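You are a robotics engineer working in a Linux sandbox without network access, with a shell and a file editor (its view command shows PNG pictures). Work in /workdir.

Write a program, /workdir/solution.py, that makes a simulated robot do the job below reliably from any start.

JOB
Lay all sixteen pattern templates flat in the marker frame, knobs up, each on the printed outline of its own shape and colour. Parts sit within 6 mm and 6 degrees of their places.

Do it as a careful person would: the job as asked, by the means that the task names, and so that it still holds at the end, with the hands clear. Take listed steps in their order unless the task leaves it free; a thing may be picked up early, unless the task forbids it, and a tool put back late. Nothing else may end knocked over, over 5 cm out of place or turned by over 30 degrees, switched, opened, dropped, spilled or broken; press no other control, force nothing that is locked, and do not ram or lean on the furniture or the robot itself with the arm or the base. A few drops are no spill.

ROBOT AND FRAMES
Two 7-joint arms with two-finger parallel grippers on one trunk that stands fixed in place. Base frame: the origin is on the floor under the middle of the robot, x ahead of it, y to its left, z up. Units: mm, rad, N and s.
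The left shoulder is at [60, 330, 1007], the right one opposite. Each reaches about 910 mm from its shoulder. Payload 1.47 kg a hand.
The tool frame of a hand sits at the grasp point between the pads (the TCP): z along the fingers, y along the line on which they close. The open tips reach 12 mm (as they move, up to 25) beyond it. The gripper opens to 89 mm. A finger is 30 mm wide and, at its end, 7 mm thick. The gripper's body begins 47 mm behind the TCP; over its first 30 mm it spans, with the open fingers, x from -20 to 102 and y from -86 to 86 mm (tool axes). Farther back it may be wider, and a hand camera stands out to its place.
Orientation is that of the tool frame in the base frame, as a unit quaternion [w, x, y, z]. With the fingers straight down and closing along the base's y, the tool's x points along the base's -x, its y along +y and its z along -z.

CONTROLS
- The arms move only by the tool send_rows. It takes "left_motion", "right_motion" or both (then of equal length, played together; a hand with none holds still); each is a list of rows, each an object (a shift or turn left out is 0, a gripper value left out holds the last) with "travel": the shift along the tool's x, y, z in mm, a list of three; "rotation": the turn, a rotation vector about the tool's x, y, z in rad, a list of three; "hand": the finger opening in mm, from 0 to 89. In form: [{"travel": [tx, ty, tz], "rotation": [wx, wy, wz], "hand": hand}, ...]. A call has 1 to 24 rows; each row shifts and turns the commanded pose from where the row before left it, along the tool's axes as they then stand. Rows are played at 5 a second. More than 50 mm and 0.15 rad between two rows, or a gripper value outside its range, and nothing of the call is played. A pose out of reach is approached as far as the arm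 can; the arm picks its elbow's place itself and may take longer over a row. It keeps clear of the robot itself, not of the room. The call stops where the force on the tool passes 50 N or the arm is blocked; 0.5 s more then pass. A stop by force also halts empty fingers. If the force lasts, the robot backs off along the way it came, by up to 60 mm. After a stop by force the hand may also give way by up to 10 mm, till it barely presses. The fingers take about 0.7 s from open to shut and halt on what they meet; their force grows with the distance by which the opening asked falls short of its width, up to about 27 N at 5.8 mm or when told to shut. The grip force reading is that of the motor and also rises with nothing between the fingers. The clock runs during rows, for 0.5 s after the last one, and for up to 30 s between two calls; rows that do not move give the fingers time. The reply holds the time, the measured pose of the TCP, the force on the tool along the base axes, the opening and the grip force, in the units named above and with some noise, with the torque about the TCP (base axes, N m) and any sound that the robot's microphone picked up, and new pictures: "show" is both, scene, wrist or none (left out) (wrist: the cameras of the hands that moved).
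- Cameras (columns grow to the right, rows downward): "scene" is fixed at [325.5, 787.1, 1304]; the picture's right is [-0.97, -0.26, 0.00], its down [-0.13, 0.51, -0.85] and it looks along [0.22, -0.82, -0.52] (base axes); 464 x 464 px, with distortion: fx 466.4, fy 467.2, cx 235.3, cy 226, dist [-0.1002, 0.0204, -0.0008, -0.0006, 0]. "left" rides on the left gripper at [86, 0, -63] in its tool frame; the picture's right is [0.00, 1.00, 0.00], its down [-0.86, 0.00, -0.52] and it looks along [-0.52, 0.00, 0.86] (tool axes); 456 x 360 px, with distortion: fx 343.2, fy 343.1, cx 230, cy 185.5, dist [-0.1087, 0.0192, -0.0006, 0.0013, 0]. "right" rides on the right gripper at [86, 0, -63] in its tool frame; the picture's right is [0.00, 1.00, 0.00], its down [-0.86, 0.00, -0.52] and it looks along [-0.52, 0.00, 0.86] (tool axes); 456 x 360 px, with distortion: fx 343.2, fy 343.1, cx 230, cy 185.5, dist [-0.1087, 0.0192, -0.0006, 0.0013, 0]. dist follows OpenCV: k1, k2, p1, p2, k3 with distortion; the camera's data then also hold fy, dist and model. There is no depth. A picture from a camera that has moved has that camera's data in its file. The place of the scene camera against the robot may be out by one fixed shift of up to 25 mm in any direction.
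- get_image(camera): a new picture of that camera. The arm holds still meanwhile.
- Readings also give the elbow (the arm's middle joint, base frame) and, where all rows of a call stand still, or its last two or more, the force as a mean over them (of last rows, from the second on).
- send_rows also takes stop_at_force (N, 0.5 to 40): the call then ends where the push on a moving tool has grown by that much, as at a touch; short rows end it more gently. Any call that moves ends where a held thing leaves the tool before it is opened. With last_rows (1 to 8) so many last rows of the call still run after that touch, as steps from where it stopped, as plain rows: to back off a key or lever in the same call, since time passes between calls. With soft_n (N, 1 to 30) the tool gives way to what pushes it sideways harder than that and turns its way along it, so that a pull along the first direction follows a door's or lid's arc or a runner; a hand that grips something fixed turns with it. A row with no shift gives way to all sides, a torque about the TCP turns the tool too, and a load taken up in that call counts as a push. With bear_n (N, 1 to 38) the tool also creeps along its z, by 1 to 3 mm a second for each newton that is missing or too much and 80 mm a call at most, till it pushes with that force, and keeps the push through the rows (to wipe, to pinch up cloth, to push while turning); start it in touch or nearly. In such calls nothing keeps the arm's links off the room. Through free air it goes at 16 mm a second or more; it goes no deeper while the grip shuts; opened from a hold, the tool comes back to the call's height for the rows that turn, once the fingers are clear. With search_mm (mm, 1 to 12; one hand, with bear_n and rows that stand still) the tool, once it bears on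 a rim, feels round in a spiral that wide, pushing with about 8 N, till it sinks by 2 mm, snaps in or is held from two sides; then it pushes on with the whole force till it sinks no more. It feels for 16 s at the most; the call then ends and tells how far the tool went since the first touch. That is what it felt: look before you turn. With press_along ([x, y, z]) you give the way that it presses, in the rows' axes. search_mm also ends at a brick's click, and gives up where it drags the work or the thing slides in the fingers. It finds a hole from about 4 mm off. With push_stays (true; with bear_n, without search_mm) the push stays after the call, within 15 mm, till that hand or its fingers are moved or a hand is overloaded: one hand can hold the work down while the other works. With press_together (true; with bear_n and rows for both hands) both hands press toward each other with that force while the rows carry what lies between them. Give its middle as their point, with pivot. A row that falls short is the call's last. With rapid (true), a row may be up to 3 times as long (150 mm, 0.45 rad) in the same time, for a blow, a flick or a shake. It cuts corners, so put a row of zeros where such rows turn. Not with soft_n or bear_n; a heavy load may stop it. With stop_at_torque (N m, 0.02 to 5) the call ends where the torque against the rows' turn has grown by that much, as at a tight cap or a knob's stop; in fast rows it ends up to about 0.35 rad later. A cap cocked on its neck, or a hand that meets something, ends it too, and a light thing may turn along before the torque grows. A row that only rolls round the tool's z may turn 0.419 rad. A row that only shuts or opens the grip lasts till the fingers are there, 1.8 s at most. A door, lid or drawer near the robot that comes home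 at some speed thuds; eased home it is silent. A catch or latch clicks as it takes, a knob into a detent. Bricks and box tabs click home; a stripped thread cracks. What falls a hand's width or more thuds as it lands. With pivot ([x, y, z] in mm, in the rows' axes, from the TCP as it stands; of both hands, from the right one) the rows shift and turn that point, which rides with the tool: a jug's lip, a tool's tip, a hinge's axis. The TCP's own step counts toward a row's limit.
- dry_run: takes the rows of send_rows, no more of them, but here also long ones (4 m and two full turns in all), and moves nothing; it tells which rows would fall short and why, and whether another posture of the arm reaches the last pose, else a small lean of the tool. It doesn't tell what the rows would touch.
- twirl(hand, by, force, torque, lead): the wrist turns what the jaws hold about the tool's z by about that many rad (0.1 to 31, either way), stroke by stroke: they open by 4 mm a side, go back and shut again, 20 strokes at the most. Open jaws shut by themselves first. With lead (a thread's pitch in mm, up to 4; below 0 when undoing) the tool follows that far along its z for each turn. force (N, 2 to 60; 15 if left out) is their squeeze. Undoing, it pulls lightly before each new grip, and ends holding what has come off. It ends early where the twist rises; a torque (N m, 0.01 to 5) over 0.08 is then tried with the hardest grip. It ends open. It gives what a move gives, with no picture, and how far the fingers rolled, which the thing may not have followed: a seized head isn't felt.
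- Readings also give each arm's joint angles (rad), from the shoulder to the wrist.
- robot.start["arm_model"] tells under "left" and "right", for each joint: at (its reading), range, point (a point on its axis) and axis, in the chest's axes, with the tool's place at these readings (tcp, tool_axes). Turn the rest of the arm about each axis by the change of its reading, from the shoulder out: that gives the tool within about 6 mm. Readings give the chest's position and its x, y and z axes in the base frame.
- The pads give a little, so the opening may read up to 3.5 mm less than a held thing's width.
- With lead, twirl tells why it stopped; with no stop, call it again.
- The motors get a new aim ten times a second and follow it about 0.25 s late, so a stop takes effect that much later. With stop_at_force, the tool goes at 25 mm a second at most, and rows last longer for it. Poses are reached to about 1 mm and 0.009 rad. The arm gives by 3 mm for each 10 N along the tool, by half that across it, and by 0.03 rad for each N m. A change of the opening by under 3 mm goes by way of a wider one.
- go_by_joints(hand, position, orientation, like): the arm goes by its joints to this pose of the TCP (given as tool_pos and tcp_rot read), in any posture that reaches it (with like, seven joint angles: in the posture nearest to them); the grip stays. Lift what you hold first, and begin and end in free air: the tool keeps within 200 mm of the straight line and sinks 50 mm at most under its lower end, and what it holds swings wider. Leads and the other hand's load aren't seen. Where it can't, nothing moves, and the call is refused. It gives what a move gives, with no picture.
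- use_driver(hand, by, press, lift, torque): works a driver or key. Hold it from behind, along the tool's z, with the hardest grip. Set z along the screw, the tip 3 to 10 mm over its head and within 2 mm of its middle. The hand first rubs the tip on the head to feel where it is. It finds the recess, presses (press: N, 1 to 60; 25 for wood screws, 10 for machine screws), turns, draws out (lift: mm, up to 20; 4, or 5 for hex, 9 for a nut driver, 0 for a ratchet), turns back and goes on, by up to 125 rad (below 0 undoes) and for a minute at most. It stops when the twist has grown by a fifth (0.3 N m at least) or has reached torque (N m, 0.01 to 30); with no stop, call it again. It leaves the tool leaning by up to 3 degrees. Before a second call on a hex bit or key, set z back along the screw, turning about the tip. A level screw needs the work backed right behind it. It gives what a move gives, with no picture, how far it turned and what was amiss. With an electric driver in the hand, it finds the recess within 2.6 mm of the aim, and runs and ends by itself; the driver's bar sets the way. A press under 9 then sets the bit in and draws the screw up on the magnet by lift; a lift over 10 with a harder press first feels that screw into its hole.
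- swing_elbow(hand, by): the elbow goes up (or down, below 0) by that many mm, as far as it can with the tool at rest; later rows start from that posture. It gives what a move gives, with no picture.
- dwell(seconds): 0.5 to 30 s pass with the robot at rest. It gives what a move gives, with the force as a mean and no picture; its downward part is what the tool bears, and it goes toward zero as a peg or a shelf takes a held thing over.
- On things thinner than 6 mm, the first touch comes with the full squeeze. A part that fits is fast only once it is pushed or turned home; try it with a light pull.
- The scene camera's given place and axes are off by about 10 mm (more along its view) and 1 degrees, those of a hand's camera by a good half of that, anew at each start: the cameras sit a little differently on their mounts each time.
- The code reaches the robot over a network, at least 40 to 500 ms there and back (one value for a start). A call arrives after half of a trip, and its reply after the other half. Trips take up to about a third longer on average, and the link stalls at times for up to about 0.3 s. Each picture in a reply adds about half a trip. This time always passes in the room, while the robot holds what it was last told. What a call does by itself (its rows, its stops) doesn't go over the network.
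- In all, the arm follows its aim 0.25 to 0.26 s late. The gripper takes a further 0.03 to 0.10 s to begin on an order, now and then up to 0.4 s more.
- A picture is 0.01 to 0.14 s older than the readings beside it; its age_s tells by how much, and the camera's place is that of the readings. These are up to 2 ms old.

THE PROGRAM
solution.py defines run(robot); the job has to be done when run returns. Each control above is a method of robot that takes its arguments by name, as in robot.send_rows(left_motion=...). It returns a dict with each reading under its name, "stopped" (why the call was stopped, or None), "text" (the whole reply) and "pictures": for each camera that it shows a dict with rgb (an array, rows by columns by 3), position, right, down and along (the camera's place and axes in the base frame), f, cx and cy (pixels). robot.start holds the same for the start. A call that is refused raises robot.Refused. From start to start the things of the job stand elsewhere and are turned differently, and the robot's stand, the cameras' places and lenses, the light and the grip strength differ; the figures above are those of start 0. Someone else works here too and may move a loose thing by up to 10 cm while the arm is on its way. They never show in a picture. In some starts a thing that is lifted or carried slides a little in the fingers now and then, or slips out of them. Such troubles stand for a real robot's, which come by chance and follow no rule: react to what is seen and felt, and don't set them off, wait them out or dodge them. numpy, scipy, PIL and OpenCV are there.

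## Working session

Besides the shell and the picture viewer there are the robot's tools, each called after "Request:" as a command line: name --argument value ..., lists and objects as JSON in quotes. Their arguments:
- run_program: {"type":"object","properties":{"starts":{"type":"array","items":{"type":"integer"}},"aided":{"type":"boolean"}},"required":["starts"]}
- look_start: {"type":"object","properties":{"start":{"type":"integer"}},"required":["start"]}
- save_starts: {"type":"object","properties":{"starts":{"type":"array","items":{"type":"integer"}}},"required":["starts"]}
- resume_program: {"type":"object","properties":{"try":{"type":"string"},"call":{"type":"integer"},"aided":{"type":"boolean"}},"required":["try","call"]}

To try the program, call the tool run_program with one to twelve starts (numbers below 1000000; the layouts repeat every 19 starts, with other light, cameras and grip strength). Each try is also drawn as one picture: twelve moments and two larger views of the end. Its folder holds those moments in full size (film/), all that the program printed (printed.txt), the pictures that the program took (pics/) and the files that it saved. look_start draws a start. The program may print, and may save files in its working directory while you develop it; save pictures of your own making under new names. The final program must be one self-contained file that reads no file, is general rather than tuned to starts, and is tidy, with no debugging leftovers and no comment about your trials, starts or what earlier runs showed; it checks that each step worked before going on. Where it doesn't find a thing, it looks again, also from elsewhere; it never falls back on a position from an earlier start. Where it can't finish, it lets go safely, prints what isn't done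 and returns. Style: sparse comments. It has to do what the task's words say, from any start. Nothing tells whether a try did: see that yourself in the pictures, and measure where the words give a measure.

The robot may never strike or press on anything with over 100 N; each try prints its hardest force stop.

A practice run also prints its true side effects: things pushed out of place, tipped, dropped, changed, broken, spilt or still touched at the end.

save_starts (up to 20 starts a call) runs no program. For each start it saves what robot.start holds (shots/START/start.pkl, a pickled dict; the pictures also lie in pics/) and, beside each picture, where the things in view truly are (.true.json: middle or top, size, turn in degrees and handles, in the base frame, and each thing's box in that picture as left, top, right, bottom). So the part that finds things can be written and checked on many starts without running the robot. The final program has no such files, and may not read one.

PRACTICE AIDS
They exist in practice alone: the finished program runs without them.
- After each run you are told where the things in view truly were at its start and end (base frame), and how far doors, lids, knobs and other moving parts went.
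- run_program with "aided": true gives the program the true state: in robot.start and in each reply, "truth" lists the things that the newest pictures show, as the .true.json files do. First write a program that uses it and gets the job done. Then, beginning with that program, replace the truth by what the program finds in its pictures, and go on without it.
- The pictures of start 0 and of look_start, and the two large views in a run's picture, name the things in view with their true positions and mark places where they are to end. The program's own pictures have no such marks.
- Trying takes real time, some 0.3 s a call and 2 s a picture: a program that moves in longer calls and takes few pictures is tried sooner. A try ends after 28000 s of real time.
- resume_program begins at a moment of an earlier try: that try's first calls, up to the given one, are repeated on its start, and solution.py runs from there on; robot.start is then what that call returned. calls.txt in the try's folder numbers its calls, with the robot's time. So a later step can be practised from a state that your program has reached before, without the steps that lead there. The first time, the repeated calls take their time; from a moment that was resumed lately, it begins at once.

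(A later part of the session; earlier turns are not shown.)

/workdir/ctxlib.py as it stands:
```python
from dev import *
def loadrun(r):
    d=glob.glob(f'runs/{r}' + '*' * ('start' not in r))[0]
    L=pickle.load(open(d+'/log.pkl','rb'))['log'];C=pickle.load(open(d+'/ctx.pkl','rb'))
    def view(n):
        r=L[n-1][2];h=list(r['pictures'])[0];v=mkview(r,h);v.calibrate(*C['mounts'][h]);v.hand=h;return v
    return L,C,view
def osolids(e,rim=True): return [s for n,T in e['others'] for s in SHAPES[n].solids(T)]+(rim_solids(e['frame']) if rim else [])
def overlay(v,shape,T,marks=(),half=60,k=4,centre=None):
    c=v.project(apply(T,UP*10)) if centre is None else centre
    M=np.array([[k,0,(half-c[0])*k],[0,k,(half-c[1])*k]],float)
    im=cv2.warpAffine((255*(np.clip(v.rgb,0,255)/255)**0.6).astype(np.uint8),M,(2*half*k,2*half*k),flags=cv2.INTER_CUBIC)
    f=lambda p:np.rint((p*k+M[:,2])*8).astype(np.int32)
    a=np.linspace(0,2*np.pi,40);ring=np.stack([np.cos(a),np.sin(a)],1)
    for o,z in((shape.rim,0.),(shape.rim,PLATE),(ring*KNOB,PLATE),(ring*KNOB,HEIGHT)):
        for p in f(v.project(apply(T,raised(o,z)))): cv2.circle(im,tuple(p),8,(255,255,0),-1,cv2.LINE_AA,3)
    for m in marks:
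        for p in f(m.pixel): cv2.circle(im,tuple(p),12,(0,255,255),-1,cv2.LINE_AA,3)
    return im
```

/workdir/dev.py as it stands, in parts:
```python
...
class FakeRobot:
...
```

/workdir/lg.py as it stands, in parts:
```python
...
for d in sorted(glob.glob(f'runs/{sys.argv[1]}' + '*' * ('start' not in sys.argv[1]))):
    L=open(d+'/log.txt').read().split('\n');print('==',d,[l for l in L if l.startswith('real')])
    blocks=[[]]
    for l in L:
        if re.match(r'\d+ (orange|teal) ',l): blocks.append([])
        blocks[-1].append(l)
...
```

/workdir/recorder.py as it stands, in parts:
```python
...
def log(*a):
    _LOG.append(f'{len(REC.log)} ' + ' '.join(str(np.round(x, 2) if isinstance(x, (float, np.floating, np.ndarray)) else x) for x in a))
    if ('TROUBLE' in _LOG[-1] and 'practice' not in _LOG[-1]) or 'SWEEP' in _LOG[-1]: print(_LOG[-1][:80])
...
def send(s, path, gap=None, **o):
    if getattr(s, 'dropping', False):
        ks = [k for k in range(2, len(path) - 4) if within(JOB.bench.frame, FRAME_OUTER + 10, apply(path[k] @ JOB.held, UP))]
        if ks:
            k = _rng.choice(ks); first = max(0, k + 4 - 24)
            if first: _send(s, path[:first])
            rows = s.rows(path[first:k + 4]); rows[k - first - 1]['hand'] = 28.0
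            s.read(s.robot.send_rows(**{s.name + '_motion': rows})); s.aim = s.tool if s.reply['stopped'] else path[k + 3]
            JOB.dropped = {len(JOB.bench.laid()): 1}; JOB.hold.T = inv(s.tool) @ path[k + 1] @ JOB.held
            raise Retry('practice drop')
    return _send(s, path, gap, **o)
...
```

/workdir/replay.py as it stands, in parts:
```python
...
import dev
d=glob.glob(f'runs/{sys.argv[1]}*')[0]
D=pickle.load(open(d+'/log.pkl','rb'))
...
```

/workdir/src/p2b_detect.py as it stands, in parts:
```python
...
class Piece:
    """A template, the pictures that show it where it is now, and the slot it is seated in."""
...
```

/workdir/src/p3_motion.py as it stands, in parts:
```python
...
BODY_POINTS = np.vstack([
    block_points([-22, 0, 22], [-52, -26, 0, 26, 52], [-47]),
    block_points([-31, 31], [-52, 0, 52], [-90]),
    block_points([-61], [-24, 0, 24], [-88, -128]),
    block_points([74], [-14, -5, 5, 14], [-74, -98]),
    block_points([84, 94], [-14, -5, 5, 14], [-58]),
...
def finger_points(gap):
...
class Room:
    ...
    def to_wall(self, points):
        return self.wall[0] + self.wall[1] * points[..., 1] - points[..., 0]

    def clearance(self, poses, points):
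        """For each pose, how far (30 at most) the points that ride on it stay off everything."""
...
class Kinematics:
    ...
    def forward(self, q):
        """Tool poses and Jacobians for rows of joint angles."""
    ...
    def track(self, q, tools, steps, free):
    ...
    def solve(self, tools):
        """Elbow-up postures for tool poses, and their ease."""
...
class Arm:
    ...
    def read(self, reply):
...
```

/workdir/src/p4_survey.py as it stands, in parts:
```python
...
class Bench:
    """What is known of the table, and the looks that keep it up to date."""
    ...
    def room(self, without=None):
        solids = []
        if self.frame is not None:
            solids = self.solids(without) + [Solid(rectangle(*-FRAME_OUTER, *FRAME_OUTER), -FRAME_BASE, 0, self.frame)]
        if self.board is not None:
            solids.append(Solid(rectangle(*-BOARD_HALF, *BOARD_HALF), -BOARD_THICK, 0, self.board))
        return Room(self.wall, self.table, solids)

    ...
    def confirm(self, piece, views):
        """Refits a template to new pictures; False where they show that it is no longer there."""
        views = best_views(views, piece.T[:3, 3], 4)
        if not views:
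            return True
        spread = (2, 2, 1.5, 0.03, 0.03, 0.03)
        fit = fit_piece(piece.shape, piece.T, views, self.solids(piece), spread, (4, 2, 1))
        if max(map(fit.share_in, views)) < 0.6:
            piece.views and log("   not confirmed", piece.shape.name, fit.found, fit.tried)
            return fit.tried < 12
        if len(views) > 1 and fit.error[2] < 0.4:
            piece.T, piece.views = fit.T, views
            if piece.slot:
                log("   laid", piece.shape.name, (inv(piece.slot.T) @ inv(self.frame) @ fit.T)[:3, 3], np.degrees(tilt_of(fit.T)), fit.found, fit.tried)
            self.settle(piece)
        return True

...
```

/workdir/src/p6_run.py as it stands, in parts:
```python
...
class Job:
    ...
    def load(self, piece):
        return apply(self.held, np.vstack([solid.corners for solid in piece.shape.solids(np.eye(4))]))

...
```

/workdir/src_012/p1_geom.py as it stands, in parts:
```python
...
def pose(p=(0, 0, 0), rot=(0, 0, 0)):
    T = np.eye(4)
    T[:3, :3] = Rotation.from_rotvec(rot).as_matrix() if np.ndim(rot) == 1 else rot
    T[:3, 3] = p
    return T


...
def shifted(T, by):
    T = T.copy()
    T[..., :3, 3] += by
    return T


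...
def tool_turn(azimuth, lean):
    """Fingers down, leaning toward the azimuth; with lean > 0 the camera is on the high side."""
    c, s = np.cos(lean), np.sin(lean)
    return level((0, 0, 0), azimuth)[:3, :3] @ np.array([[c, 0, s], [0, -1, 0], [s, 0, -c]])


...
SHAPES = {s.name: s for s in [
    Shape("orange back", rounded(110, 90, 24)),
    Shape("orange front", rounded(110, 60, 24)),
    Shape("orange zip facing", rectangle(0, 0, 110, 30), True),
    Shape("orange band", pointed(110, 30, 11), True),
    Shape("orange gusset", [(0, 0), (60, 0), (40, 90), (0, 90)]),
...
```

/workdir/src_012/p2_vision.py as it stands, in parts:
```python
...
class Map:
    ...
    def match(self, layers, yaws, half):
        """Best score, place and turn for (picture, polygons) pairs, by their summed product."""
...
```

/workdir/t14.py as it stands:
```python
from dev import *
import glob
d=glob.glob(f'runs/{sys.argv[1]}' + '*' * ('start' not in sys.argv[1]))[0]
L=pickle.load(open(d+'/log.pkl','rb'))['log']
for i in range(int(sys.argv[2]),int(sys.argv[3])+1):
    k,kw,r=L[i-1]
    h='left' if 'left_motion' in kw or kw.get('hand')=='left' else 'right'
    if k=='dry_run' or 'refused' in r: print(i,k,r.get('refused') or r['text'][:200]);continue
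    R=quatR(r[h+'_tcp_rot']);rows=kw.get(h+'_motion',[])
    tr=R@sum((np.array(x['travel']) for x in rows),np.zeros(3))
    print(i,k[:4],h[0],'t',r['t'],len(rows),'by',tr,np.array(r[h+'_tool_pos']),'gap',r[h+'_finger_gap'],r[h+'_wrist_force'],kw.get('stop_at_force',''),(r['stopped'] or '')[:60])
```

Request:
run_program --starts '[12,13,14,15,16,17]'

```text
start 12: the program ran to its end; ended at 1326 s after 743 calls; force stops 0; side effects: none; picture: runs/013_start12/film.png
truly, at the start (base frame, mm): marker frame middle [504.0, -9.0, 758.0], turned -91.0 degrees; orange back template middle [626.0, 354.0, 763.0], turned -1.0 degrees; orange front template middle [675.0, -281.0, 763.0], turned -162.0 degrees; orange zip facing template middle [434.0, -505.0, 751.0], turned -111.0 degrees; orange band template middle [417.0, 233.0, 763.0], turned -86.0 degrees; teal zip facing template middle [383.0, 409.0, 763.0], turned -93.0 degrees; teal back template middle [668.0, -388.0, 763.0], turned 158.0 degrees; teal front template middle [647.0, 234.0, 763.0], turned -91.0 degrees; teal flap template middle [552.0, -248.0, 763.0], turned -91.0 degrees; teal band template middle [674.0, -19.0, 763.0], turned 128.0 degrees; orange gusset template middle [495.0, 273.0, 763.0], turned -91.0 degrees; orange gusset template middle [474.0, -244.0, 763.0], turned -1.0 degrees; orange flap template middle [397.0, -251.0, 763.0], turned 91.0 degrees; teal gusset template middle [391.0, -399.0, 763.0], turned 65.0 degrees; teal gusset template middle [466.0, 437.0, 762.0], turned -65.0 degrees; orange tab template middle [596.0, 454.0, 756.0], turned 133.0 degrees
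truly, at the end (base frame, mm): marker frame middle [504.0, -9.0, 758.0], turned -91.0 degrees; orange back template middle [566.0, 86.0, 771.0], turned -91.0 degrees; orange front template middle [491.0, 87.0, 771.0], turned 89.0 degrees; orange zip facing template middle [444.0, 88.0, 771.0], turned -91.0 degrees; orange band template middle [414.0, 88.0, 771.0], turned -91.0 degrees; teal zip facing template middle [596.0, -15.0, 771.0], turned 89.0 degrees; teal back template middle [547.0, -14.0, 771.0], turned 89.0 degrees; teal front template middle [487.0, -14.0, 771.0], turned -91.0 degrees; teal flap template middle [443.0, -13.0, 771.0], turned -91.0 degrees; teal band template middle [411.0, -13.0, 771.0], turned 89.0 degrees; orange gusset template middle [563.0, -131.0, 771.0], turned 89.0 degrees; orange gusset template middle [564.0, -92.0, 771.0], turned -91.0 degrees; orange flap template middle [495.0, -109.0, 771.0], turned -91.0 degrees; teal gusset template middle [435.0, -77.0, 771.0], turned -91.0 degrees; teal gusset template middle [434.0, -104.0, 771.0], turned 89.0 degrees; orange tab template middle [415.0, -141.0, 771.0], turned 89.0 degrees
273 SWEEP
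323 SWEEP
441   TROUBLE: the fingers missed the knob
593 SWEEP
643 SWEEP
693 SWEEP
Not laid: orange tab (no template for them was found within reach).
743 calls real 1238 s

start 13: the program ran to its end; ended at 813 s after 462 calls; force stops 0; side effects: none; picture: runs/013_start13/film.png
truly, at the start (base frame, mm): marker frame middle [501.0, -9.0, 758.0], turned -90.0 degrees; orange back template middle [670.0, 275.0, 763.0], turned 91.0 degrees; orange front template middle [497.0, -371.0, 763.0], turned -169.0 degrees; orange zip facing template middle [369.0, -340.0, 763.0], turned -87.0 degrees; orange band template middle [382.0, 195.0, 763.0], turned 179.0 degrees; teal zip facing template middle [386.0, 283.0, 763.0], turned -160.0 degrees; teal back template middle [619.0, -446.0, 763.0], turned -169.0 degrees; teal front template middle [681.0, 15.0, 763.0], turned 49.0 degrees; teal flap template middle [715.0, -348.0, 751.0], turned -86.0 degrees; teal band template middle [462.0, 429.0, 763.0], turned -115.0 degrees; orange gusset template middle [489.0, 273.0, 763.0], turned -90.0 degrees; orange gusset template middle [473.0, -244.0, 763.0], turned 0.0 degrees; orange flap template middle [413.0, -491.0, 757.0], turned -81.0 degrees; teal gusset template middle [493.0, -489.0, 751.0], turned -174.0 degrees; teal gusset template middle [637.0, 394.0, 763.0], turned -111.0 degrees; orange tab template middle [332.0, 417.0, 759.0], turned 159.0 degrees
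truly, at the end (base frame, mm): marker frame middle [501.0, -9.0, 758.0], turned -90.0 degrees; orange back template middle [562.0, 87.0, 771.0], turned -90.0 degrees; orange front template middle [487.0, 87.0, 771.0], turned 90.0 degrees; teal zip facing template middle [386.0, 283.0, 763.0], turned -160.0 degrees; teal back template middle [619.0, -446.0, 763.0], turned -169.0 degrees; teal front template middle [681.0, 15.0, 763.0], turned 49.0 degrees; teal flap template middle [715.0, -348.0, 751.0], turned -86.0 degrees; teal band template middle [462.0, 429.0, 763.0], turned -115.0 degrees; orange gusset template middle [507.0, 132.0, 776.0], turned -151.0 degrees; orange gusset template middle [561.0, -130.0, 771.0], turned 90.0 degrees; orange flap template middle [413.0, -491.0, 757.0], turned -81.0 degrees; teal gusset template middle [489.0, -489.0, 751.0], turned -173.0 degrees; teal gusset template middle [637.0, 394.0, 763.0], turned -111.0 degrees; orange tab template middle [451.0, -141.0, 771.0], turned -89.0 degrees; orange tab template middle [413.0, -141.0, 771.0], turned 90.0 degrees; folded orange t-shirt middle [292.0, 770.0, 771.0], turned -89.0 degrees
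105   TROUBLE: the fingers missed the knob
267 SWEEP
317 SWEEP
Not laid: orange gusset, teal gusset, teal gusset, orange flap, teal zip facing, teal band, teal flap, teal back, teal front (row 1 steps farther than a row can; nothing moved).
462 calls real 753 s

start 14: the program ran to its end; ended at 1321 s after 644 calls; force stops 0; side effects: none; picture: runs/013_start14/film.png
truly, at the start (base frame, mm): marker frame middle [603.0, 1.0, 758.0], turned -91.0 degrees; orange back template middle [760.0, 373.0, 763.0], turned 90.0 degrees; orange front template middle [734.0, -245.0, 763.0], turned -91.0 degrees; orange zip facing template middle [614.0, -464.0, 751.0], turned 9.0 degrees; orange band template middle [532.0, 207.0, 763.0], turned -1.0 degrees; teal zip facing template middle [488.0, 298.0, 763.0], turned -96.0 degrees; teal back template middle [759.0, -378.0, 763.0], turned 29.0 degrees; teal front template middle [794.0, 246.0, 762.0], turned 94.0 degrees; teal flap template middle [652.0, -237.0, 763.0], turned -91.0 degrees; teal band template middle [575.0, 460.0, 758.0], turned 161.0 degrees; orange gusset template middle [593.0, 283.0, 763.0], turned -91.0 degrees; orange gusset template middle [575.0, -253.0, 763.0], turned 160.0 degrees; orange flap template middle [633.0, -369.0, 763.0], turned -91.0 degrees; teal gusset template middle [525.0, -366.0, 763.0], turned -144.0 degrees; teal gusset template middle [617.0, 379.0, 763.0], turned -1.0 degrees; orange tab template middle [688.0, 270.0, 763.0], turned -111.0 degrees
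truly, at the end (base frame, mm): marker frame middle [603.0, 1.0, 758.0], turned -91.0 degrees; orange back template middle [665.0, 96.0, 771.0], turned -91.0 degrees; orange front template middle [589.0, 97.0, 771.0], turned 89.0 degrees; orange zip facing template middle [542.0, 98.0, 771.0], turned -91.0 degrees; orange band template middle [513.0, 98.0, 771.0], turned 89.0 degrees; teal zip facing template middle [488.0, 298.0, 763.0], turned -96.0 degrees; teal back template middle [647.0, -5.0, 771.0], turned 90.0 degrees; teal front template middle [586.0, -5.0, 771.0], turned -91.0 degrees; teal flap template middle [542.0, -3.0, 771.0], turned -91.0 degrees; teal band template middle [575.0, 460.0, 758.0], turned 161.0 degrees; orange gusset template middle [663.0, -82.0, 771.0], turned -91.0 degrees; orange gusset template middle [663.0, -121.0, 771.0], turned 89.0 degrees; orange flap template middle [633.0, -369.0, 763.0], turned -91.0 degrees; teal gusset template middle [525.0, -366.0, 763.0], turned -144.0 degrees; teal gusset template middle [617.0, 379.0, 763.0], turned -1.0 degrees; orange tab template middle [514.0, -131.0, 771.0], turned 89.0 degrees
246   TROUBLE: stopped in row 5 (left hand): the held thing left the tool; the c
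299   TROUBLE: no free way for the arm
300   TROUBLE: no free way for the arm
301   TROUBLE: no free way for the arm
302   TROUBLE: no free way for the arm
303   TROUBLE: no free way for the arm
304   TROUBLE: no free way for the arm
305   TROUBLE: no free way for the arm
306   TROUBLE: no free way for the arm
307   TROUBLE: no free way for the arm
308   TROUBLE: no free way for the arm
309   TROUBLE: no free way for the arm
310   TROUBLE: no free way for the arm
311   TROUBLE: no free way for the arm
312   TROUBLE: no free way for the arm
313 SWEEP
313 SWEEP
313   TROUBLE: no free way for the arm
314   TROUBLE: no free way for the arm
315   TROUBLE: no free way for the arm
316   TROUBLE: no free way for the arm
317   TROUBLE: no free way for the arm
318   TROUBLE: no free way for the arm
319   TROUBLE: no free way for the arm
320   TROUBLE: no free way for the arm
321   TROUBLE: no free way for the arm
322   TROUBLE: no free way for the arm
323   TROUBLE: no free way for the arm
324   TROUBLE: no free way for the arm
325   TROUBLE: no free way for the arm
326   TROUBLE: no free way for the arm
327   TROUBLE: no free way for the arm
328   TROUBLE: no free way for the arm
329   TROUBLE: no free way for the arm
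330   TROUBLE: no free way for the arm
331   TROUBLE: no free way for the arm
332   TROUBLE: no free way for the arm
333   TROUBLE: no free way for the arm
334   TROUBLE: no free way for the arm
335   TROUBLE: no free way for the arm
336   TROUBLE: no free way for the arm
337   TROUBLE: no free way for the arm
338   TROUBLE: no free way for the arm
339   TROUBLE: no free way for the arm
493 SWEEP
543 SWEEP
593 SWEEP
Not laid: teal gusset, teal gusset, orange flap, teal zip facing, teal band (no template for them was found within reach).
644 calls real 1178 s

start 15: the program ran to its end; ended at 2233 s after 1298 calls; force stops 0; side effects: none; picture: runs/013_start15/film.png
truly, at the start (base frame, mm): marker frame middle [567.0, -36.0, 758.0], turned -91.0 degrees; orange back template middle [734.0, 325.0, 763.0], turned -179.0 degrees; orange front template middle [728.0, -291.0, 763.0], turned 178.0 degrees; orange zip facing template middle [393.0, -319.0, 760.0], turned -85.0 degrees; orange band template middle [462.0, 176.0, 763.0], turned 165.0 degrees; teal zip facing template middle [431.0, 315.0, 763.0], turned -79.0 degrees; teal back template middle [738.0, -467.0, 763.0], turned -71.0 degrees; teal front template middle [573.0, 366.0, 763.0], turned -53.0 degrees; teal flap template middle [613.0, -275.0, 763.0], turned -91.0 degrees; teal band template middle [744.0, 77.0, 763.0], turned -127.0 degrees; orange gusset template middle [513.0, 262.0, 763.0], turned 86.0 degrees; orange gusset template middle [578.0, -518.0, 758.0], turned -72.0 degrees; orange flap template middle [509.0, -299.0, 763.0], turned 67.0 degrees; teal gusset template middle [397.0, -472.0, 763.0], turned 136.0 degrees; teal gusset template middle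 [728.0, 419.0, 758.0], turned 105.0 degrees; orange tab template middle [618.0, 180.0, 763.0], turned -76.0 degrees
truly, at the end (base frame, mm): marker frame middle [567.0, -36.0, 758.0], turned -91.0 degrees; orange back template middle [629.0, 58.0, 771.0], turned -91.0 degrees; orange front template middle [553.0, 60.0, 771.0], turned 89.0 degrees; orange zip facing template middle [425.0, -154.0, 763.0], turned -90.0 degrees; orange band template middle [478.0, 62.0, 771.0], turned 89.0 degrees; teal zip facing template middle [659.0, -43.0, 771.0], turned -91.0 degrees; teal back template middle [609.0, -43.0, 771.0], turned 88.0 degrees; teal front template middle [549.0, -41.0, 771.0], turned -91.0 degrees; teal flap template middle [506.0, -40.0, 771.0], turned -92.0 degrees; teal band template middle [474.0, -39.0, 771.0], turned -91.0 degrees; orange gusset template middle [572.0, 39.0, 776.0], turned 100.0 degrees; orange gusset template middle [624.0, -159.0, 771.0], turned 89.0 degrees; orange flap template middle [557.0, -136.0, 771.0], turned -91.0 degrees; teal gusset template middle [497.0, -130.0, 771.0], turned 89.0 degrees; teal gusset template middle [497.0, -105.0, 771.0], turned -91.0 degrees; orange tab template middle [573.0, 85.0, 776.0], turned -133.0 degrees
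138   TROUBLE: the arm fell short
166 SWEEP
218   TROUBLE: the template is not where it was
232   TROUBLE: the fingers missed the knob
249   TROUBLE: the fingers missed the knob
261   TROUBLE: the template is not where it was
270   TROUBLE: the template is not where it was
279   TROUBLE: the template is not where it was
293   TROUBLE: the fingers missed the knob
303 SWEEP
548   TROUBLE: the frame is not where it was
715   TROUBLE: the template did not go in
778   TROUBLE: the template did not go in
835   TROUBLE: the template did not go in
910   TROUBLE: the template did not go in
963   TROUBLE: the template did not go in
1016   TROUBLE: the template did not go in
1052 SWEEP
1102 SWEEP
1154   TROUBLE: the template is not where it was
1163   TROUBLE: the template is not where it was
1177   TROUBLE: the fingers missed the knob
1194   TROUBLE: the fingers missed the knob
1211   TROUBLE: the fingers missed the knob
1228   TROUBLE: the fingers missed the knob
1240   TROUBLE: the template is not where it was
1247 SWEEP
Not laid: orange zip facing, orange gusset, orange tab (no template for them was found within reach).
1298 calls real 2211 s

start 16: the program ran to its end; ended at 2624 s after 1565 calls; force stops 0; side effects: none; picture: runs/013_start16/film.png
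truly, at the start (base frame, mm): marker frame middle [515.0, -4.0, 758.0], turned -93.0 degrees; orange back template middle [681.0, 422.0, 763.0], turned 26.0 degrees; orange front template middle [693.0, -210.0, 762.0], turned -76.0 degrees; orange zip facing template middle [469.0, -460.0, 761.0], turned 92.0 degrees; orange band template middle [484.0, 218.0, 763.0], turned 158.0 degrees; teal zip facing template middle [609.0, 247.0, 763.0], turned -85.0 degrees; teal back template middle [643.0, -362.0, 763.0], turned 89.0 degrees; teal front template middle [703.0, -93.0, 762.0], turned -176.0 degrees; teal flap template middle [492.0, -269.0, 763.0], turned -15.0 degrees; teal band template middle [362.0, 416.0, 756.0], turned 93.0 degrees; orange gusset template middle [518.0, 310.0, 763.0], turned 70.0 degrees; orange gusset template middle [378.0, -466.0, 759.0], turned 19.0 degrees; orange flap template middle [530.0, -375.0, 763.0], turned -93.0 degrees; teal gusset template middle [352.0, -352.0, 763.0], turned -128.0 degrees; teal gusset template middle [376.0, 288.0, 763.0], turned 118.0 degrees; orange tab template middle [471.0, 415.0, 763.0], turned -87.0 degrees
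truly, at the end (base frame, mm): marker frame middle [515.0, -3.0, 758.0], turned -93.0 degrees; orange back template middle [581.0, 90.0, 771.0], turned -93.0 degrees; orange front template middle [506.0, 93.0, 771.0], turned 88.0 degrees; orange zip facing template middle [458.0, 96.0, 771.0], turned 87.0 degrees; orange band template middle [429.0, 98.0, 771.0], turned -93.0 degrees; teal zip facing template middle [607.0, -13.0, 771.0], turned -93.0 degrees; teal back template middle [510.0, -232.0, 763.0], turned 180.0 degrees; teal front template middle [498.0, -7.0, 771.0], turned -93.0 degrees; teal flap template middle [455.0, -5.0, 771.0], turned -93.0 degrees; teal band template middle [424.0, -3.0, 771.0], turned 87.0 degrees; orange gusset template middle [558.0, 52.0, 776.0], turned -7.0 degrees; orange gusset template middle [570.0, -127.0, 771.0], turned 87.0 degrees; orange flap template middle [503.0, -102.0, 771.0], turned -93.0 degrees; teal gusset template middle [444.0, -69.0, 771.0], turned -93.0 degrees; teal gusset template middle [443.0, -95.0, 771.0], turned 87.0 degrees; orange tab template middle [461.0, -133.0, 771.0], turned -93.0 degrees
196 SWEEP
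246 SWEEP
585   TROUBLE: the template did not go in
630   TROUBLE: the frame is not where it was
721   TROUBLE: the template did not go in
751   TROUBLE: the template left the fingers
787   TROUBLE: the template did not go in
863   TROUBLE: the template did not go in
918   TROUBLE: the template did not go in
977   TROUBLE: the template did not go in
1031   TROUBLE: the template did not go in
1092   TROUBLE: the template did not go in
1151   TROUBLE: the template did not go in
1211   TROUBLE: the template did not go in
1267   TROUBLE: the template did not go in
1320   TROUBLE: the template did not go in
1367   TROUBLE: the template did not go in
1415 SWEEP
1465 SWEEP
1515 SWEEP
Not laid: orange gusset, teal back (no template for them was found within reach).
1565 calls real 2776 s

start 17: the program ran to its end; ended at 1214 s after 616 calls; force stops 0; side effects: none; picture: runs/013_start17/film.png
truly, at the start (base frame, mm): marker frame middle [508.0, -17.0, 758.0], turned -90.0 degrees; orange back template middle [685.0, 245.0, 763.0], turned 93.0 degrees; orange front template middle [642.0, -262.0, 763.0], turned -90.0 degrees; orange zip facing template middle [529.0, -361.0, 763.0], turned 154.0 degrees; orange band template middle [435.0, 188.0, 763.0], turned 0.0 degrees; teal zip facing template middle [371.0, 442.0, 751.0], turned -169.0 degrees; teal back template middle [658.0, -400.0, 763.0], turned -66.0 degrees; teal front template middle [696.0, 67.0, 762.0], turned -118.0 degrees; teal flap template middle [560.0, -255.0, 763.0], turned -90.0 degrees; teal band template middle [459.0, 401.0, 763.0], turned -83.0 degrees; orange gusset template middle [495.0, 265.0, 763.0], turned -90.0 degrees; orange gusset template middle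 [473.0, -259.0, 763.0], turned 20.0 degrees; orange flap template middle [389.0, -332.0, 763.0], turned -98.0 degrees; teal gusset template middle [449.0, -496.0, 751.0], turned -66.0 degrees; teal gusset template middle [526.0, 396.0, 763.0], turned 160.0 degrees; orange tab template middle [388.0, 341.0, 763.0], turned 36.0 degrees
truly, at the end (base frame, mm): marker frame middle [507.0, -18.0, 758.0], turned -90.0 degrees; orange back template middle [568.0, 78.0, 771.0], turned -90.0 degrees; orange front template middle [492.0, 78.0, 771.0], turned 90.0 degrees; orange zip facing template middle [445.0, 78.0, 771.0], turned -90.0 degrees; orange band template middle [416.0, 78.0, 771.0], turned -90.0 degrees; teal zip facing template middle [600.0, -23.0, 771.0], turned -90.0 degrees; teal back template middle [552.0, -23.0, 771.0], turned 90.0 degrees; teal front template middle [490.0, -23.0, 771.0], turned -90.0 degrees; teal flap template middle [445.0, -23.0, 771.0], turned -90.0 degrees; teal band template middle [414.0, -23.0, 771.0], turned -90.0 degrees; orange gusset template middle [568.0, -139.0, 771.0], turned 90.0 degrees; orange gusset template middle [568.0, -100.0, 771.0], turned -90.0 degrees; orange flap template middle [500.0, -119.0, 771.0], turned -90.0 degrees; teal gusset template middle [439.0, -115.0, 771.0], turned 90.0 degrees; teal gusset template middle [439.0, -89.0, 771.0], turned -90.0 degrees; orange tab template middle [420.0, -151.0, 771.0], turned 90.0 degrees
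All sixteen templates lie flat on their outlines.
616 calls real 1123 s
```

```bash
cd /workdir; cat > drops.py <<'E'
from ctxlib import *
for d in sorted(glob.glob(f'runs/{sys.argv[1]}*')):
    L=open(d+'/log.txt').read().split('\n');print('==',d)
    for i,l in enumerate(L):
        if re.match(r'\d+ (orange|teal) ',l): cur=l
        if 'practice drop' in l or 'left the' in l and 'TROUBLE' in l:
            out=[]
            for m in L[i+1:]:
                if re.match(r'\d+ (orange|teal) ',m) or 'SWEEP' in m: break
                if any(k in m for k in('found','not conf')): out.append(re.sub(' +',' ',m))
            print(l.split()[0],' '.join(cur.split()[1:3]),'->',' | '.join(out)[:230])
E
python drops.py 013
```

```text
== runs/013_start12
143 orange front -> 151 found orange front [553.22 -58.58 760.28] -45.47 0.0 0.6
205 orange gusset -> 213 found orange gusset [ 543.24 -108.34 764.17] -75.78 8.37 1.75
244 orange tab -> 
482 teal band -> 491 found teal band [577.13 -19.66 763.38] -84.03 12.34 1.62
564 teal front -> 572 found teal front [533.19 97.04 764.73] 79.86 0.87 1.48
== runs/013_start13
173 orange zip -> 182 found orange zip facing [415.68 -62.91 760. ] 89.9 0.0 0.58
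236 orange gusset -> 
379 orange tab -> 388 found orange tab [ 385.54 -100.76 764.95] -49.94 0.09 0.75
422 orange tab -> 431 found orange tab [427.21 -51.79 760. ] 130.38 0.0 0.72
== runs/013_start14
146 orange front -> 154 found orange front [650.36 -58.14 760.12] -170.77 0.0 0.62
187 orange gusset -> 195 found orange gusset [ 644.93 -154.52 764.87] 20.57 0.29 0.52
246 orange tab -> 255 found orange tab [531.33 -88.74 760.13] -84.38 0.0 0.86
351 teal flap -> 359 found teal flap [ 592.67 -108.45 762.42] 90.61 3.51 0.88
391 teal back -> 399 found teal back [ 720.48 -121.06 764.68] -119.74 16.37 0.72
450 teal front -> 458 not confirmed orange front 50 148 | 458 found teal front [580.04 62.8 775.5 ] 70.87 17.79 1.26
467 teal front -> 475 found teal front [580.34 57. 774.47] 77.38 16.25 1.2
== runs/013_start15
79 orange back -> 87 found orange back [640.23 91.54 764.48] 79.42 0.08 0.78
157 orange zip -> 
382 orange gusset -> 
426 orange tab -> 
487 teal gusset -> 496 found teal gusset [530.18 -34.35 760.01] -75.67 0.0 0.58
573 teal zip -> 581 not confirmed orange zip facing 36 74 | 581 found teal zip facing [621.68 -47.87 760.01] -35.53 0.0 1.23
629 teal flap -> 637 found teal flap [ 595.58 -236.19 758.47] 87.22 11.37 0.55
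718 teal front -> 726 not confirmed orange front 75 172 | 726 found teal front [540.04 91.5 767.56] 49.65 10.16 1.1
735 teal front -> 743 found teal front [534.85 89.96 766.42] 46.83 10.78 0.89
862 teal front -> 870 found teal front [ 534.12 -220.97 759.31] 85.06 11.08 1.86
== runs/013_start16
187 orange gusset -> 
325 orange tab -> 334 not confirmed orange back 61 112 | 334 found orange tab [463.93 32.23 764.61] 88.57 11.86 2.05
345 orange tab -> 353 found orange tab [457.11 33.83 764.57] 86.42 12.55 1.9
407 teal gusset -> 415 found teal gusset [ 393.57 -217.09 751.84] -110.98 0.0 0.42
443 orange flap -> 451 not confirmed orange front 27 52 | 451 found orange flap [ 521.83 -235.51 754.62] 106.05 3.8 0.85
546 teal back -> 554 not confirmed orange gusset 10 113 | 554 found teal back [ 580.38 -112.95 777.42] -86.54 20.97 0.81
612 teal back -> 620 found teal back [539.55 133.15 766.54] -37.63 5.63 0.9
657 teal back -> 665 not confirmed orange flap 41 88 | 665 found teal back [537.06 -73.95 772.74] -111.28 15.15 0.87
674 teal back -> 682 found teal back [536.74 -55.48 764.06] -105.73 4.89 0.97
751 teal back -> 759 found teal back [557.4 -11.86 764.54] -92.85 5.73 1.72
814 teal back -> 822 found teal back [ 522.11 -183.49 760.4 ] -2.81 15.01 0.78
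== runs/013_start17
170 orange gusset -> 178 found orange gusset [ 529.17 -190.34 762.21] 65.68 9.5 0.83
236 orange tab -> 245 found orange tab [407.72 -51.44 763.28] -40.59 12.04 0.62
281 orange tab -> 289 found orange tab [ 484.83 -188.86 759.62] -89.68 28.99 0.67
320 teal gusset -> 328 found teal gusset [ 458.86 -199.75 757.24] 93.81 23.06 0.93
363 teal gusset -> 371 found teal gusset [455.44 42.95 765.06] -36.75 0.34 1.15
452 teal band -> 460 found teal band [430.97 168.31 760.24] -88.41 11.41 0.72
490 teal flap -> 499 found teal flap [ 536.48 -209.3 759.47] 90.35 10.85 0.63
534 teal back -> 542 not confirmed orange gusset 0 0 | 542 found teal back [ 626.76 -129.89 764.52] -42.55 15.26 1.01
572 teal front -> 581 found teal front [633.57 33.78 762.4 ] 65.39 15.53 1.21
```

```bash
cd /workdir; cat > pv3.py <<'E'
# usage: pv3.py RUN:n ... -> v/a.png : the pictures of the first update after call n
from ctxlib import *
rows=[]
for a in sys.argv[1:]:
    r,n=a.split(':');L,C,view=loadrun(r)
    e=[e for e in C['ctx'] if e['kind']=='update' and e['n']>int(n)][0]
    ims=[list(L[k-1][2]['pictures'].values())[0]['rgb'].copy() for k in e['views'][:3]]
    for im,k in zip(ims,e['views']): cv2.putText(im,f'{r[4:]}:{k}',(5,18),0,0.6,(255,255,0),2)
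    rows.append(np.hstack(ims+[ims[0]*0]*(3-len(ims))))
cv2.imwrite('v/a.png',np.vstack(rows)[...,::-1])
E
python pv3.py 013_start12:244 013_start13:236 013_start15:157 013_start15:426; grep -A12 "^157 " runs/013_start15/log.txt | cut -c1-110 | head -20
```

```text
157   TROUBLE: practice drop
158   looking round [467.75 -71.43 800.58]
166    frame 1852 1864 [-0.17  0.07] -0.02
166    laid orange band [-1.12 -1.24 -0.03] 1.2 119 119
166    laid orange back [ 1.08 -0.91 -0.04] 1.01 133 133
166    unknown [ 413.12 -154.57  760.  ] orange 99 None 0
166    unknown [ 412.76 -182.09  760.  ] orange 99 None 0
166 SWEEP
216    frame 2331 2350 [ 0.04 -0.12] 0.03
216    laid orange band [-1.17 -0.8   0.01] 0.79 248 249
216    laid orange back [ 0.96 -1.27  0.28] 0.27 308 308
216    unknown [ 441.82 -115.6   766.  ] orange 99 None 0
216    found orange zip facing [ 430.04 -153.72  765.55] 89.78 61.86 2.01
```

View /workdir/v/a.png

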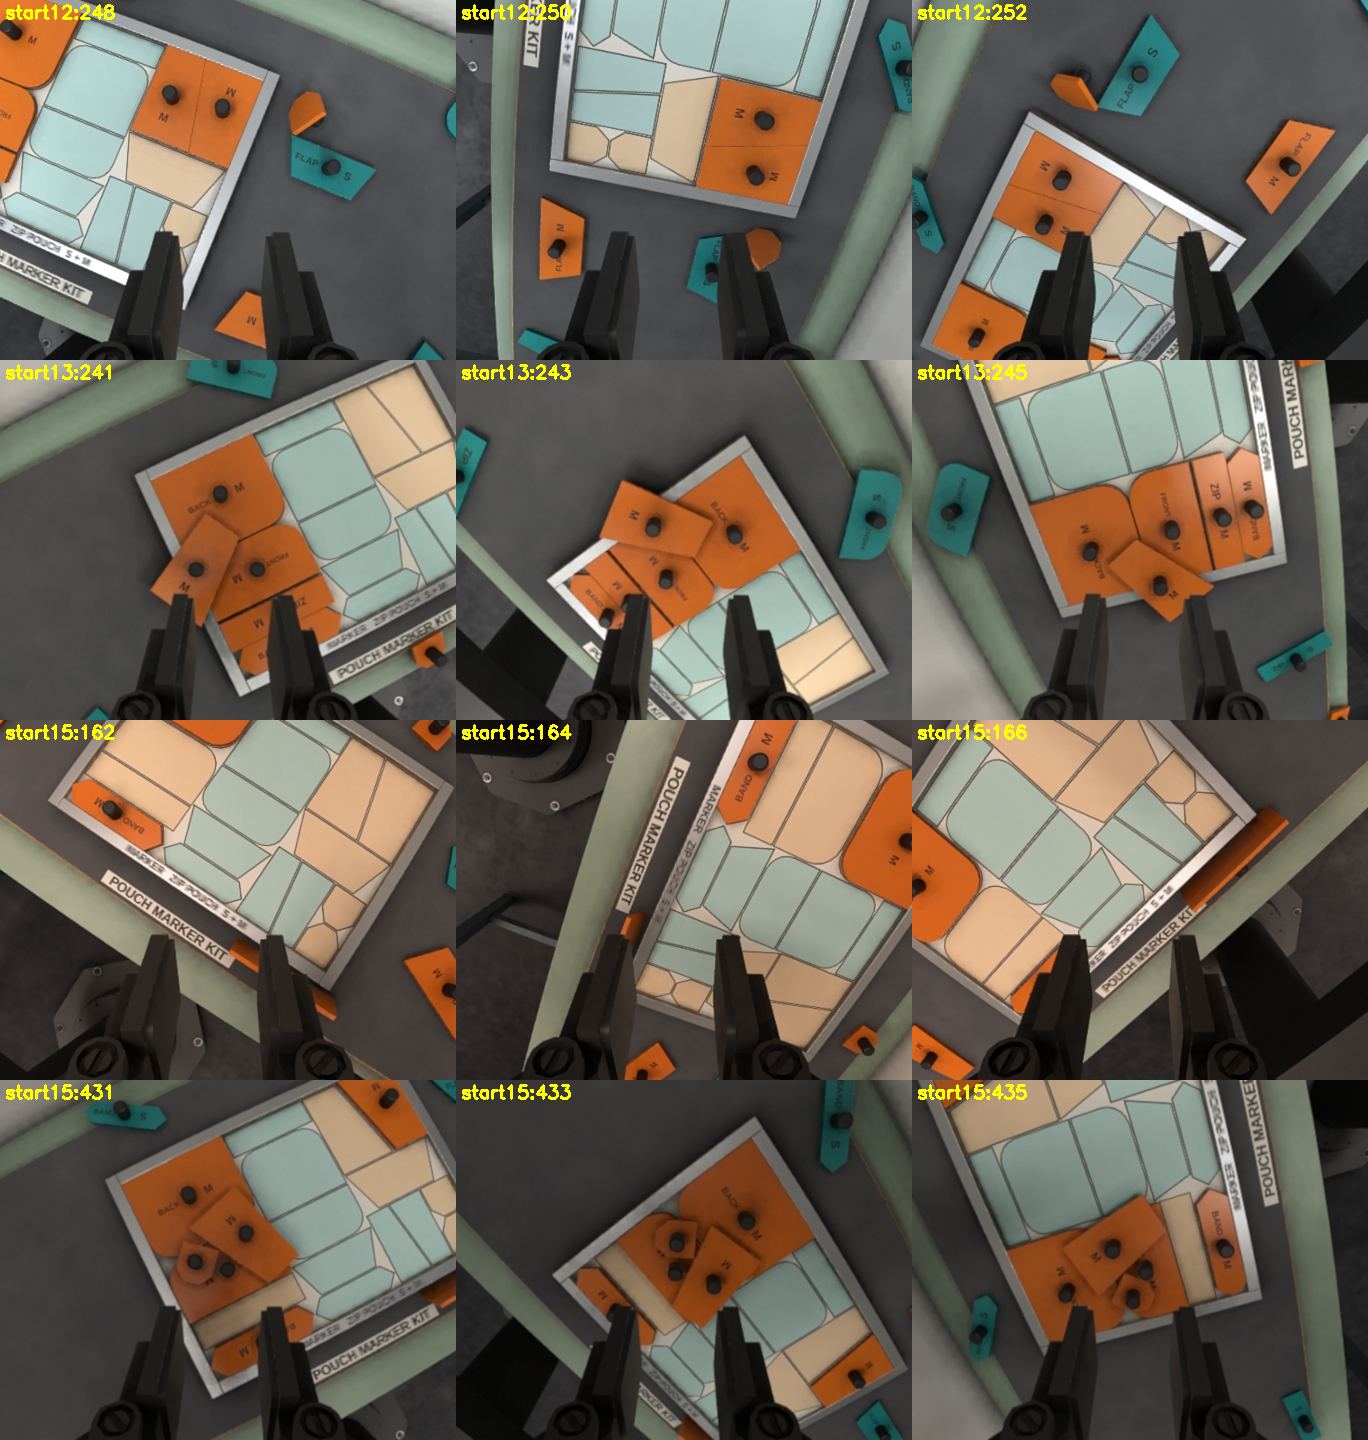

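```bash
cd /workdir; tail -12 runs/013_start13/log.txt | cut -c1-130; python t14.py 013_start13 455 461; echo; sed -n '/^8[0-9] orange band/,/^10[0-9]   TROUBLE/p;/^9[0-9] orange band/,/^10[0-9]   TROUBLE/p' runs/013_start13/log.txt | cut -c1-120;  python t14.py 013_start13 99 105; echo; grep -B6 "^441   TROUBLE" runs/013_start12/log.txt | cut -c1-120;python t14.py 013_start12 436 441; echo; grep -B8 -A6 "^299   TROUBLE" runs/013_start14/log.txt | cut -c1-140; python t14.py 013_start14 295 300;  python t14.py 013_start14 339 343
```

```text
444    down [ 0.1   0.55 -0.49] [ 0.07 -0.02  0.02] [ 0.1 -0.4 -0.2]
445    packed [ 1.21 -0.94 -0.49] [ 0.07 -0.02  0.02] [ 0.8 -0.1  0.1]
446    packed [-0.1  -0.45  0.51] [ 0.07 -0.02  0.02] [ 0.3 -0.2 -0.3]
449    frame 350 351 [-0.07 -0.11] 0.0
449    lies 42 42 [ 0.09  0.67 -0.  ] 1.15
449 teal gusset right slot 8 lean 10.0 cost 0.0
452    place 335 348 0.87 [ 0.   -0.23 -0.2 ] 1.01
456    gripped 13.8 [-0.69 -0.45 -0.11]
456    hold 36 52 [ 0.06 -0.18 -0.  ] [ 0.01  0.   -0.69]
459 STOPPED stopped in row 2 (right hand): the held thing left the tool; the commanded pose is now the measured one
460 REFUSED send_rows row 1 steps farther than a row can; nothing moved
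real 753 s cpu 48
455 send r t 805.0 4 by [ 0.65  0.82 -5.91] [ 492.1 -489.4  774.4] gap 27.6 [0.1, 0.2, -0.3] 3.0 
456 send r t 806.6 3 by [0. 0. 0.] [ 492.1 -489.4  774.5] gap 13.8 [-1.2, 0.2, 0.1]  
457 send r t 808.3 5 by [-4.03 -0.06 52.03] [ 488.7 -489.3  825.8] gap 0.0 [0.6, -0.2, 0.1]  
458 dry_run every row is in reach
459 send r t 809.3 10 by [-32.9   94.02   2.68] [ 488.7 -489.2  825.6] gap 0.0 [0.5, 0.2, -0.3]  stopped in row 2 (right hand): the held thing left the tool;
460 send_rows row 1 steps farther than a row can; nothing moved
461 send r t 810.5 3 by [-0.03  0.06 34.4 ] [ 489.6 -488.2  859.9] gap 0.0 [-1.0, -0.5, 0.7]  

99 go_b l t 198.0 0 by [0. 0. 0.] [640.9 291.8 880.2] gap 27.5 [0.3, -0.7, -0.4]  
100 send l t 199.2 3 by [ 28.36   0.02 -24.56] [670.1 292.  854.6] gap 27.5 [0.0, 1.0, 0.3]  
101 send l t 200.0 1 by [0. 0. 0.] [670.  291.9 854.4] gap 27.5 [0.2, -0.5, -0.6]  
102 send l t 201.7 5 by [  0.3   -6.77 -37.41] [670.3 285.3 816.6] gap 27.5 [-0.3, -0.6, 0.2]  
103 send l t 203.8 8 by [  0.09  -4.58 -25.59] [669.4 282.2 791.9] gap 27.5 [1.1, 1.1, 0.1] 3.0 
104 send l t 205.4 5 by [ 0.02 -1.06 -5.91] [669.7 279.1 786.8] gap 27.5 [0.1, -0.1, 0.8] 3.0 
105 send l t 206.8 3 by [0. 0. 0.] [669.7 279.1 786.8] gap 0.2 [-0.9, -0.6, -0.7]  

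430    packed [-0.26  0.01  0.52] [-0.02 -0.36  0.04] [ 0.2 -0.3  0.3]
433    frame 375 379 [-0.03  0.04] -0.01
433    lies 60 63 [ 0.29  0.05 -0.  ] -0.1
433 teal zip facing left slot 11 lean 10.0 cost 0.3
437    place 322 330 0.94 [ 0.38  0.22 -0.56] 0.68
441    gripped 0.0 [-0.17 -0.02  0.47]
441   TROUBLE: the fingers missed the knob
436 send l t 794.6 3 by [ 0.    0.02 -4.54] [393.2 396.3 856. ] gap 27.6 [0.4, 1.0, 0.5]  
437 send l t 795.5 1 by [0. 0. 0.] [393.2 396.3 856.1] gap 27.6 [-0.2, -0.9, -0.4]  
438 send l t 797.3 5 by [ -4.11   5.36 -37.41] [389.3 402.3 818.5] gap 27.6 [0.6, -0.4, 0.1]  
439 send l t 799.6 8 by [ -3.01   3.43 -25.6 ] [386.3 404.6 792.4] gap 27.6 [0.5, 0.4, 0.0] 3.0 
440 send l t 801.2 5 by [-0.7   0.79 -5.91] [385.6 405.5 786.2] gap 27.6 [-1.0, 0.7, 0.6] 3.0 
441 send l t 802.9 3 by [0. 0. 0.] [385.7 405.5 786.3] gap 0.0 [-0.7, 0.5, -0.2]  

289    frame 467 476 [-0.17  0.05] 0.06
289    berths [-1.5  0.3] 2.41 [ 0.9 -1.5] 0.1
294    over [-0.8  -0.58  8.27] [-0.13  0.31 -0.06] [-0.6  0.   0.1]
295    down [-0.69 -0.47 -0.11] [-0.14  0.16 -0.05] [0.1 0.7 1. ]
296    packed [ 0.11 -0.7   1.  ] [ 0.27 -0.04 -0.04] [-0.1  1.4 -0.3]
299    frame 375 389 [ 0.09 -0.22] -0.02
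299    lies 47 47 [-0.14  0.52 -0.  ] 0.12
299 teal gusset right slot 8 lean 20.0 cost 0.0
299   TROUBLE: no free way for the arm
300   looking round [ 526.11 -362.36  752.12]
300 no view: no free way for the arm
300 no view: no free way for the arm
300 no view: no free way for the arm
300 no view: no free way for the arm
300 no view: no free way for the arm
295 send r t 612.5 11 by [  0.03  -0.03 -12.  ] [ 551.9 -136.1  795.6] gap 13.7 [0.1, 0.7, 1.0] 2.5 stopped in row 8 (right hand): the force on the tool changed
296 send r t 613.8 2 by [-1.66 -3.58  0.48] [ 550.1 -139.4  796.7] gap 13.7 [-0.1, 1.4, -0.3]  
297 send r t 615.6 3 by [0. 0. 0.] [ 550.  -139.4  796.6] gap 20.3 [-0.6, -0.5, 0.9]  
298 send r t 617.8 6 by [-14.24 -51.73  44.96] [ 536.  -191.6  842. ] gap 20.3 [-0.2, -0.4, -0.7]  
299 send r t 619.1 1 by [0. 0. 0.] [ 536.2 -191.5  841.8] gap 27.7 [-0.4, -1.3, 0.8]  
300 send r t 621.6 3 by [0. 0. 0.] [ 536.2 -191.5  841.8] gap 27.7 [-1.3, 0.4, 0.2]  
339 send r t 715.1 3 by [0. 0. 0.] [ 536.2 -191.5  841.8] gap 27.7 [0.0, 0.2, -0.5]  
340 send r t 717.3 3 by [0. 0. 0.] [ 536.2 -191.5  841.8] gap 27.7 [0.3, -0.1, 0.4]  
341 send r t 720.5 8 by [  0.35  -0.05 159.07] [ 536.  -190.8  999.5] gap 27.7 [0.4, -0.1, -0.3]  
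342 go_b r t 724.3 0 by [0. 0. 0.] [ 550.8 -252.3 1000.7] gap 27.7 [-0.1, -0.1, 0.0]  
343 send r t 726.6 7 by [ 126.9     0.17 -146.89] [ 680.9 -252.2  852. ] gap 27.7 [-0.1, 0.1, -0.2]  
```

```bash
cd /workdir; grep -A14 "^105   TROUBLE" runs/013_start13/log.txt | grep -v laid| cut -c1-120 | head -6;grep -A14 "^441   TROUBLE" runs/013_start12/log.txt | grep -v laid | cut -c1-120 | head -6; grep "found teal zip" runs/013_start12/log.txt | head -1;  grep "found orange back" runs/013_start13/log.txt | head -1
cat > t21.py <<'E'
from ctxlib import *
r,n=sys.argv[1],int(sys.argv[2])
L,C,view=loadrun(r);st=pickle.load(open(f'runs/{r}/log.pkl','rb'))['start']
B=Bench(FakeRobot(st));B.frame,B.board,B.wall=C['frame'],C['board'],C['wall'];B.floor=B.frame[2,3]
e=[e for e in C['ctx'] if e['n']<=n and 'others' in e][-1]
B.pieces=[Piece(SHAPES[a],T) for a,T in e['others']]
arm=B.arms[1];arm.read(L[n-1][2]);arm.aim=arm.tool;room=B.room();print(arm.q,arm.tool,room.top)
points = np.vstack([BODY_POINTS, finger_points(arm.gap)])
def drawn_back(T, height, distance):
    p = T[:3, 3]
    return shifted(T, (min(0, room.to_wall(p) - distance), 0, max(0, room.table + height - p[2])))
for tool in (arm.home,pose((526,-362,860),tool_turn(0,.3))):
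  for height, distance in ((120, 0), (140, 110), (160, 170), (200, 230), (260, 300)):
    start, end = drawn_back(arm.aim, height, distance), drawn_back(tool, height, distance)
    q, ease = arm.kinematics.solve(end)
    here, error = arm.kinematics.track(arm.q[None], start[None], 8, np.ones(7))
    sweep = arm.kinematics.forward(here + (q - here) * np.linspace(0, 1, 25)[:, None])[0]
    print(ease,error,room.clearance(sweep, points).min(),here,q,sweep[:,2,3].min(),sweep[:,0,3].max())
E
python t21.py 013_start14 299
```

```text
105   TROUBLE: the fingers missed the knob
107   looking round [669.38 275.32 751.99]
116    frame 142 152 [ 0.11 -0.67] 0.07
116    not confirmed orange back 3 408
116    found orange back [600.9  285.76 752.  ] -92.91 0.0 0.73
116 orange back left slot 0 lean 10.0 cost 0.0
441   TROUBLE: the fingers missed the knob
443   looking round [382.76 408.74 752.28]
450    not confirmed teal zip facing 0 282
450    found teal zip facing [429.72 340.9  752.28] -95.82 0.0 0.52
450 teal zip facing left slot 11 lean 10.0 cost 0.0
453    place 331 340 0.95 [ 0.12 -0.12 -0.27] 0.13
68    found teal zip facing [382.68 408.41 752.28] 87.57 0.0 0.53
98    found orange back [669.2  275.4  751.99] -88.87 0.0 0.65
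[-1.33  1.07  1.31  2.38 -0.43  0.34 -1.15] [[   0.17    0.96    0.2   536.2 ]
 [   0.62   -0.27    0.74 -191.5 ]
 [   0.77   -0.     -0.64  841.8 ]
 [   0.      0.      0.      1.  ]] 783.1266086510802
[0.51] [0.] -35.16262263696888 [[-1.36  1.06  1.37  2.39 -0.42  0.38 -1.13]] [[-0.53 -0.7   0.    2.55 -0.    1.3  -0.03]] 737.277475970579 536.2
[0.51] [0.] -26.76345453022566 [[-1.39  1.04  1.43  2.38 -0.4   0.41 -1.11]] [[-0.53 -0.7   0.    2.55 -0.    1.3  -0.03]] 745.0888608900482 536.2000000000003
[0.51] [0.] -18.66814223564745 [[-1.42  1.03  1.48  2.38 -0.38  0.45 -1.09]] [[-0.53 -0.7   0.    2.55 -0.    1.3  -0.03]] 752.4459681790368 536.2000000000002
[0.51] [0.] -4.247018774545666 [[-1.47  1.    1.59  2.36 -0.33  0.53 -1.06]] [[-0.53 -0.7   0.    2.55 -0.    1.3  -0.03]] 768.0600268018113 536.2000000000003
[0.51] [0.] 7.938129023268459 [[-1.53  0.98  1.74  2.3  -0.27  0.65 -1.  ]] [[-0.53 -0.7   0.    2.55 -0.    1.3  -0.03]] 790.4801720541785 536.1999999999998
[0.15] [0.] -66.07258572500132 [[-1.36  1.06  1.37  2.39 -0.42  0.38 -1.13]] [[-0.07  0.    0.    2.49  0.06  0.35 -0.12]] 706.1159973236079 536.2
[0.21] [0.] -54.60281095546134 [[-1.39  1.04  1.43  2.38 -0.4   0.41 -1.11]] [[-0.07 -0.05  0.    2.47  0.05  0.41 -0.12]] 717.3853486779541 536.2000000000003
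[0.28] [0.] -43.10224319314955 [[-1.42  1.03  1.48  2.38 -0.38  0.45 -1.09]] [[-0.07 -0.09  0.    2.45  0.05  0.48 -0.11]] 728.6907256557936 536.2000000000002
[0.4] [0.] -19.393073070323794 [[-1.47  1.    1.59  2.36 -0.33  0.53 -1.06]] [[-0.08 -0.16  0.    2.4   0.04  0.6  -0.1 ]] 752.0425181820801 536.2000000000003
[0.59] [0.] 7.388131477546835 [[-1.53  0.98  1.74  2.3  -0.27  0.65 -1.  ]] [[-0.08 -0.24  0.    2.29  0.03  0.79 -0.1 ]] 790.4163447652302 536.1999999999998
```

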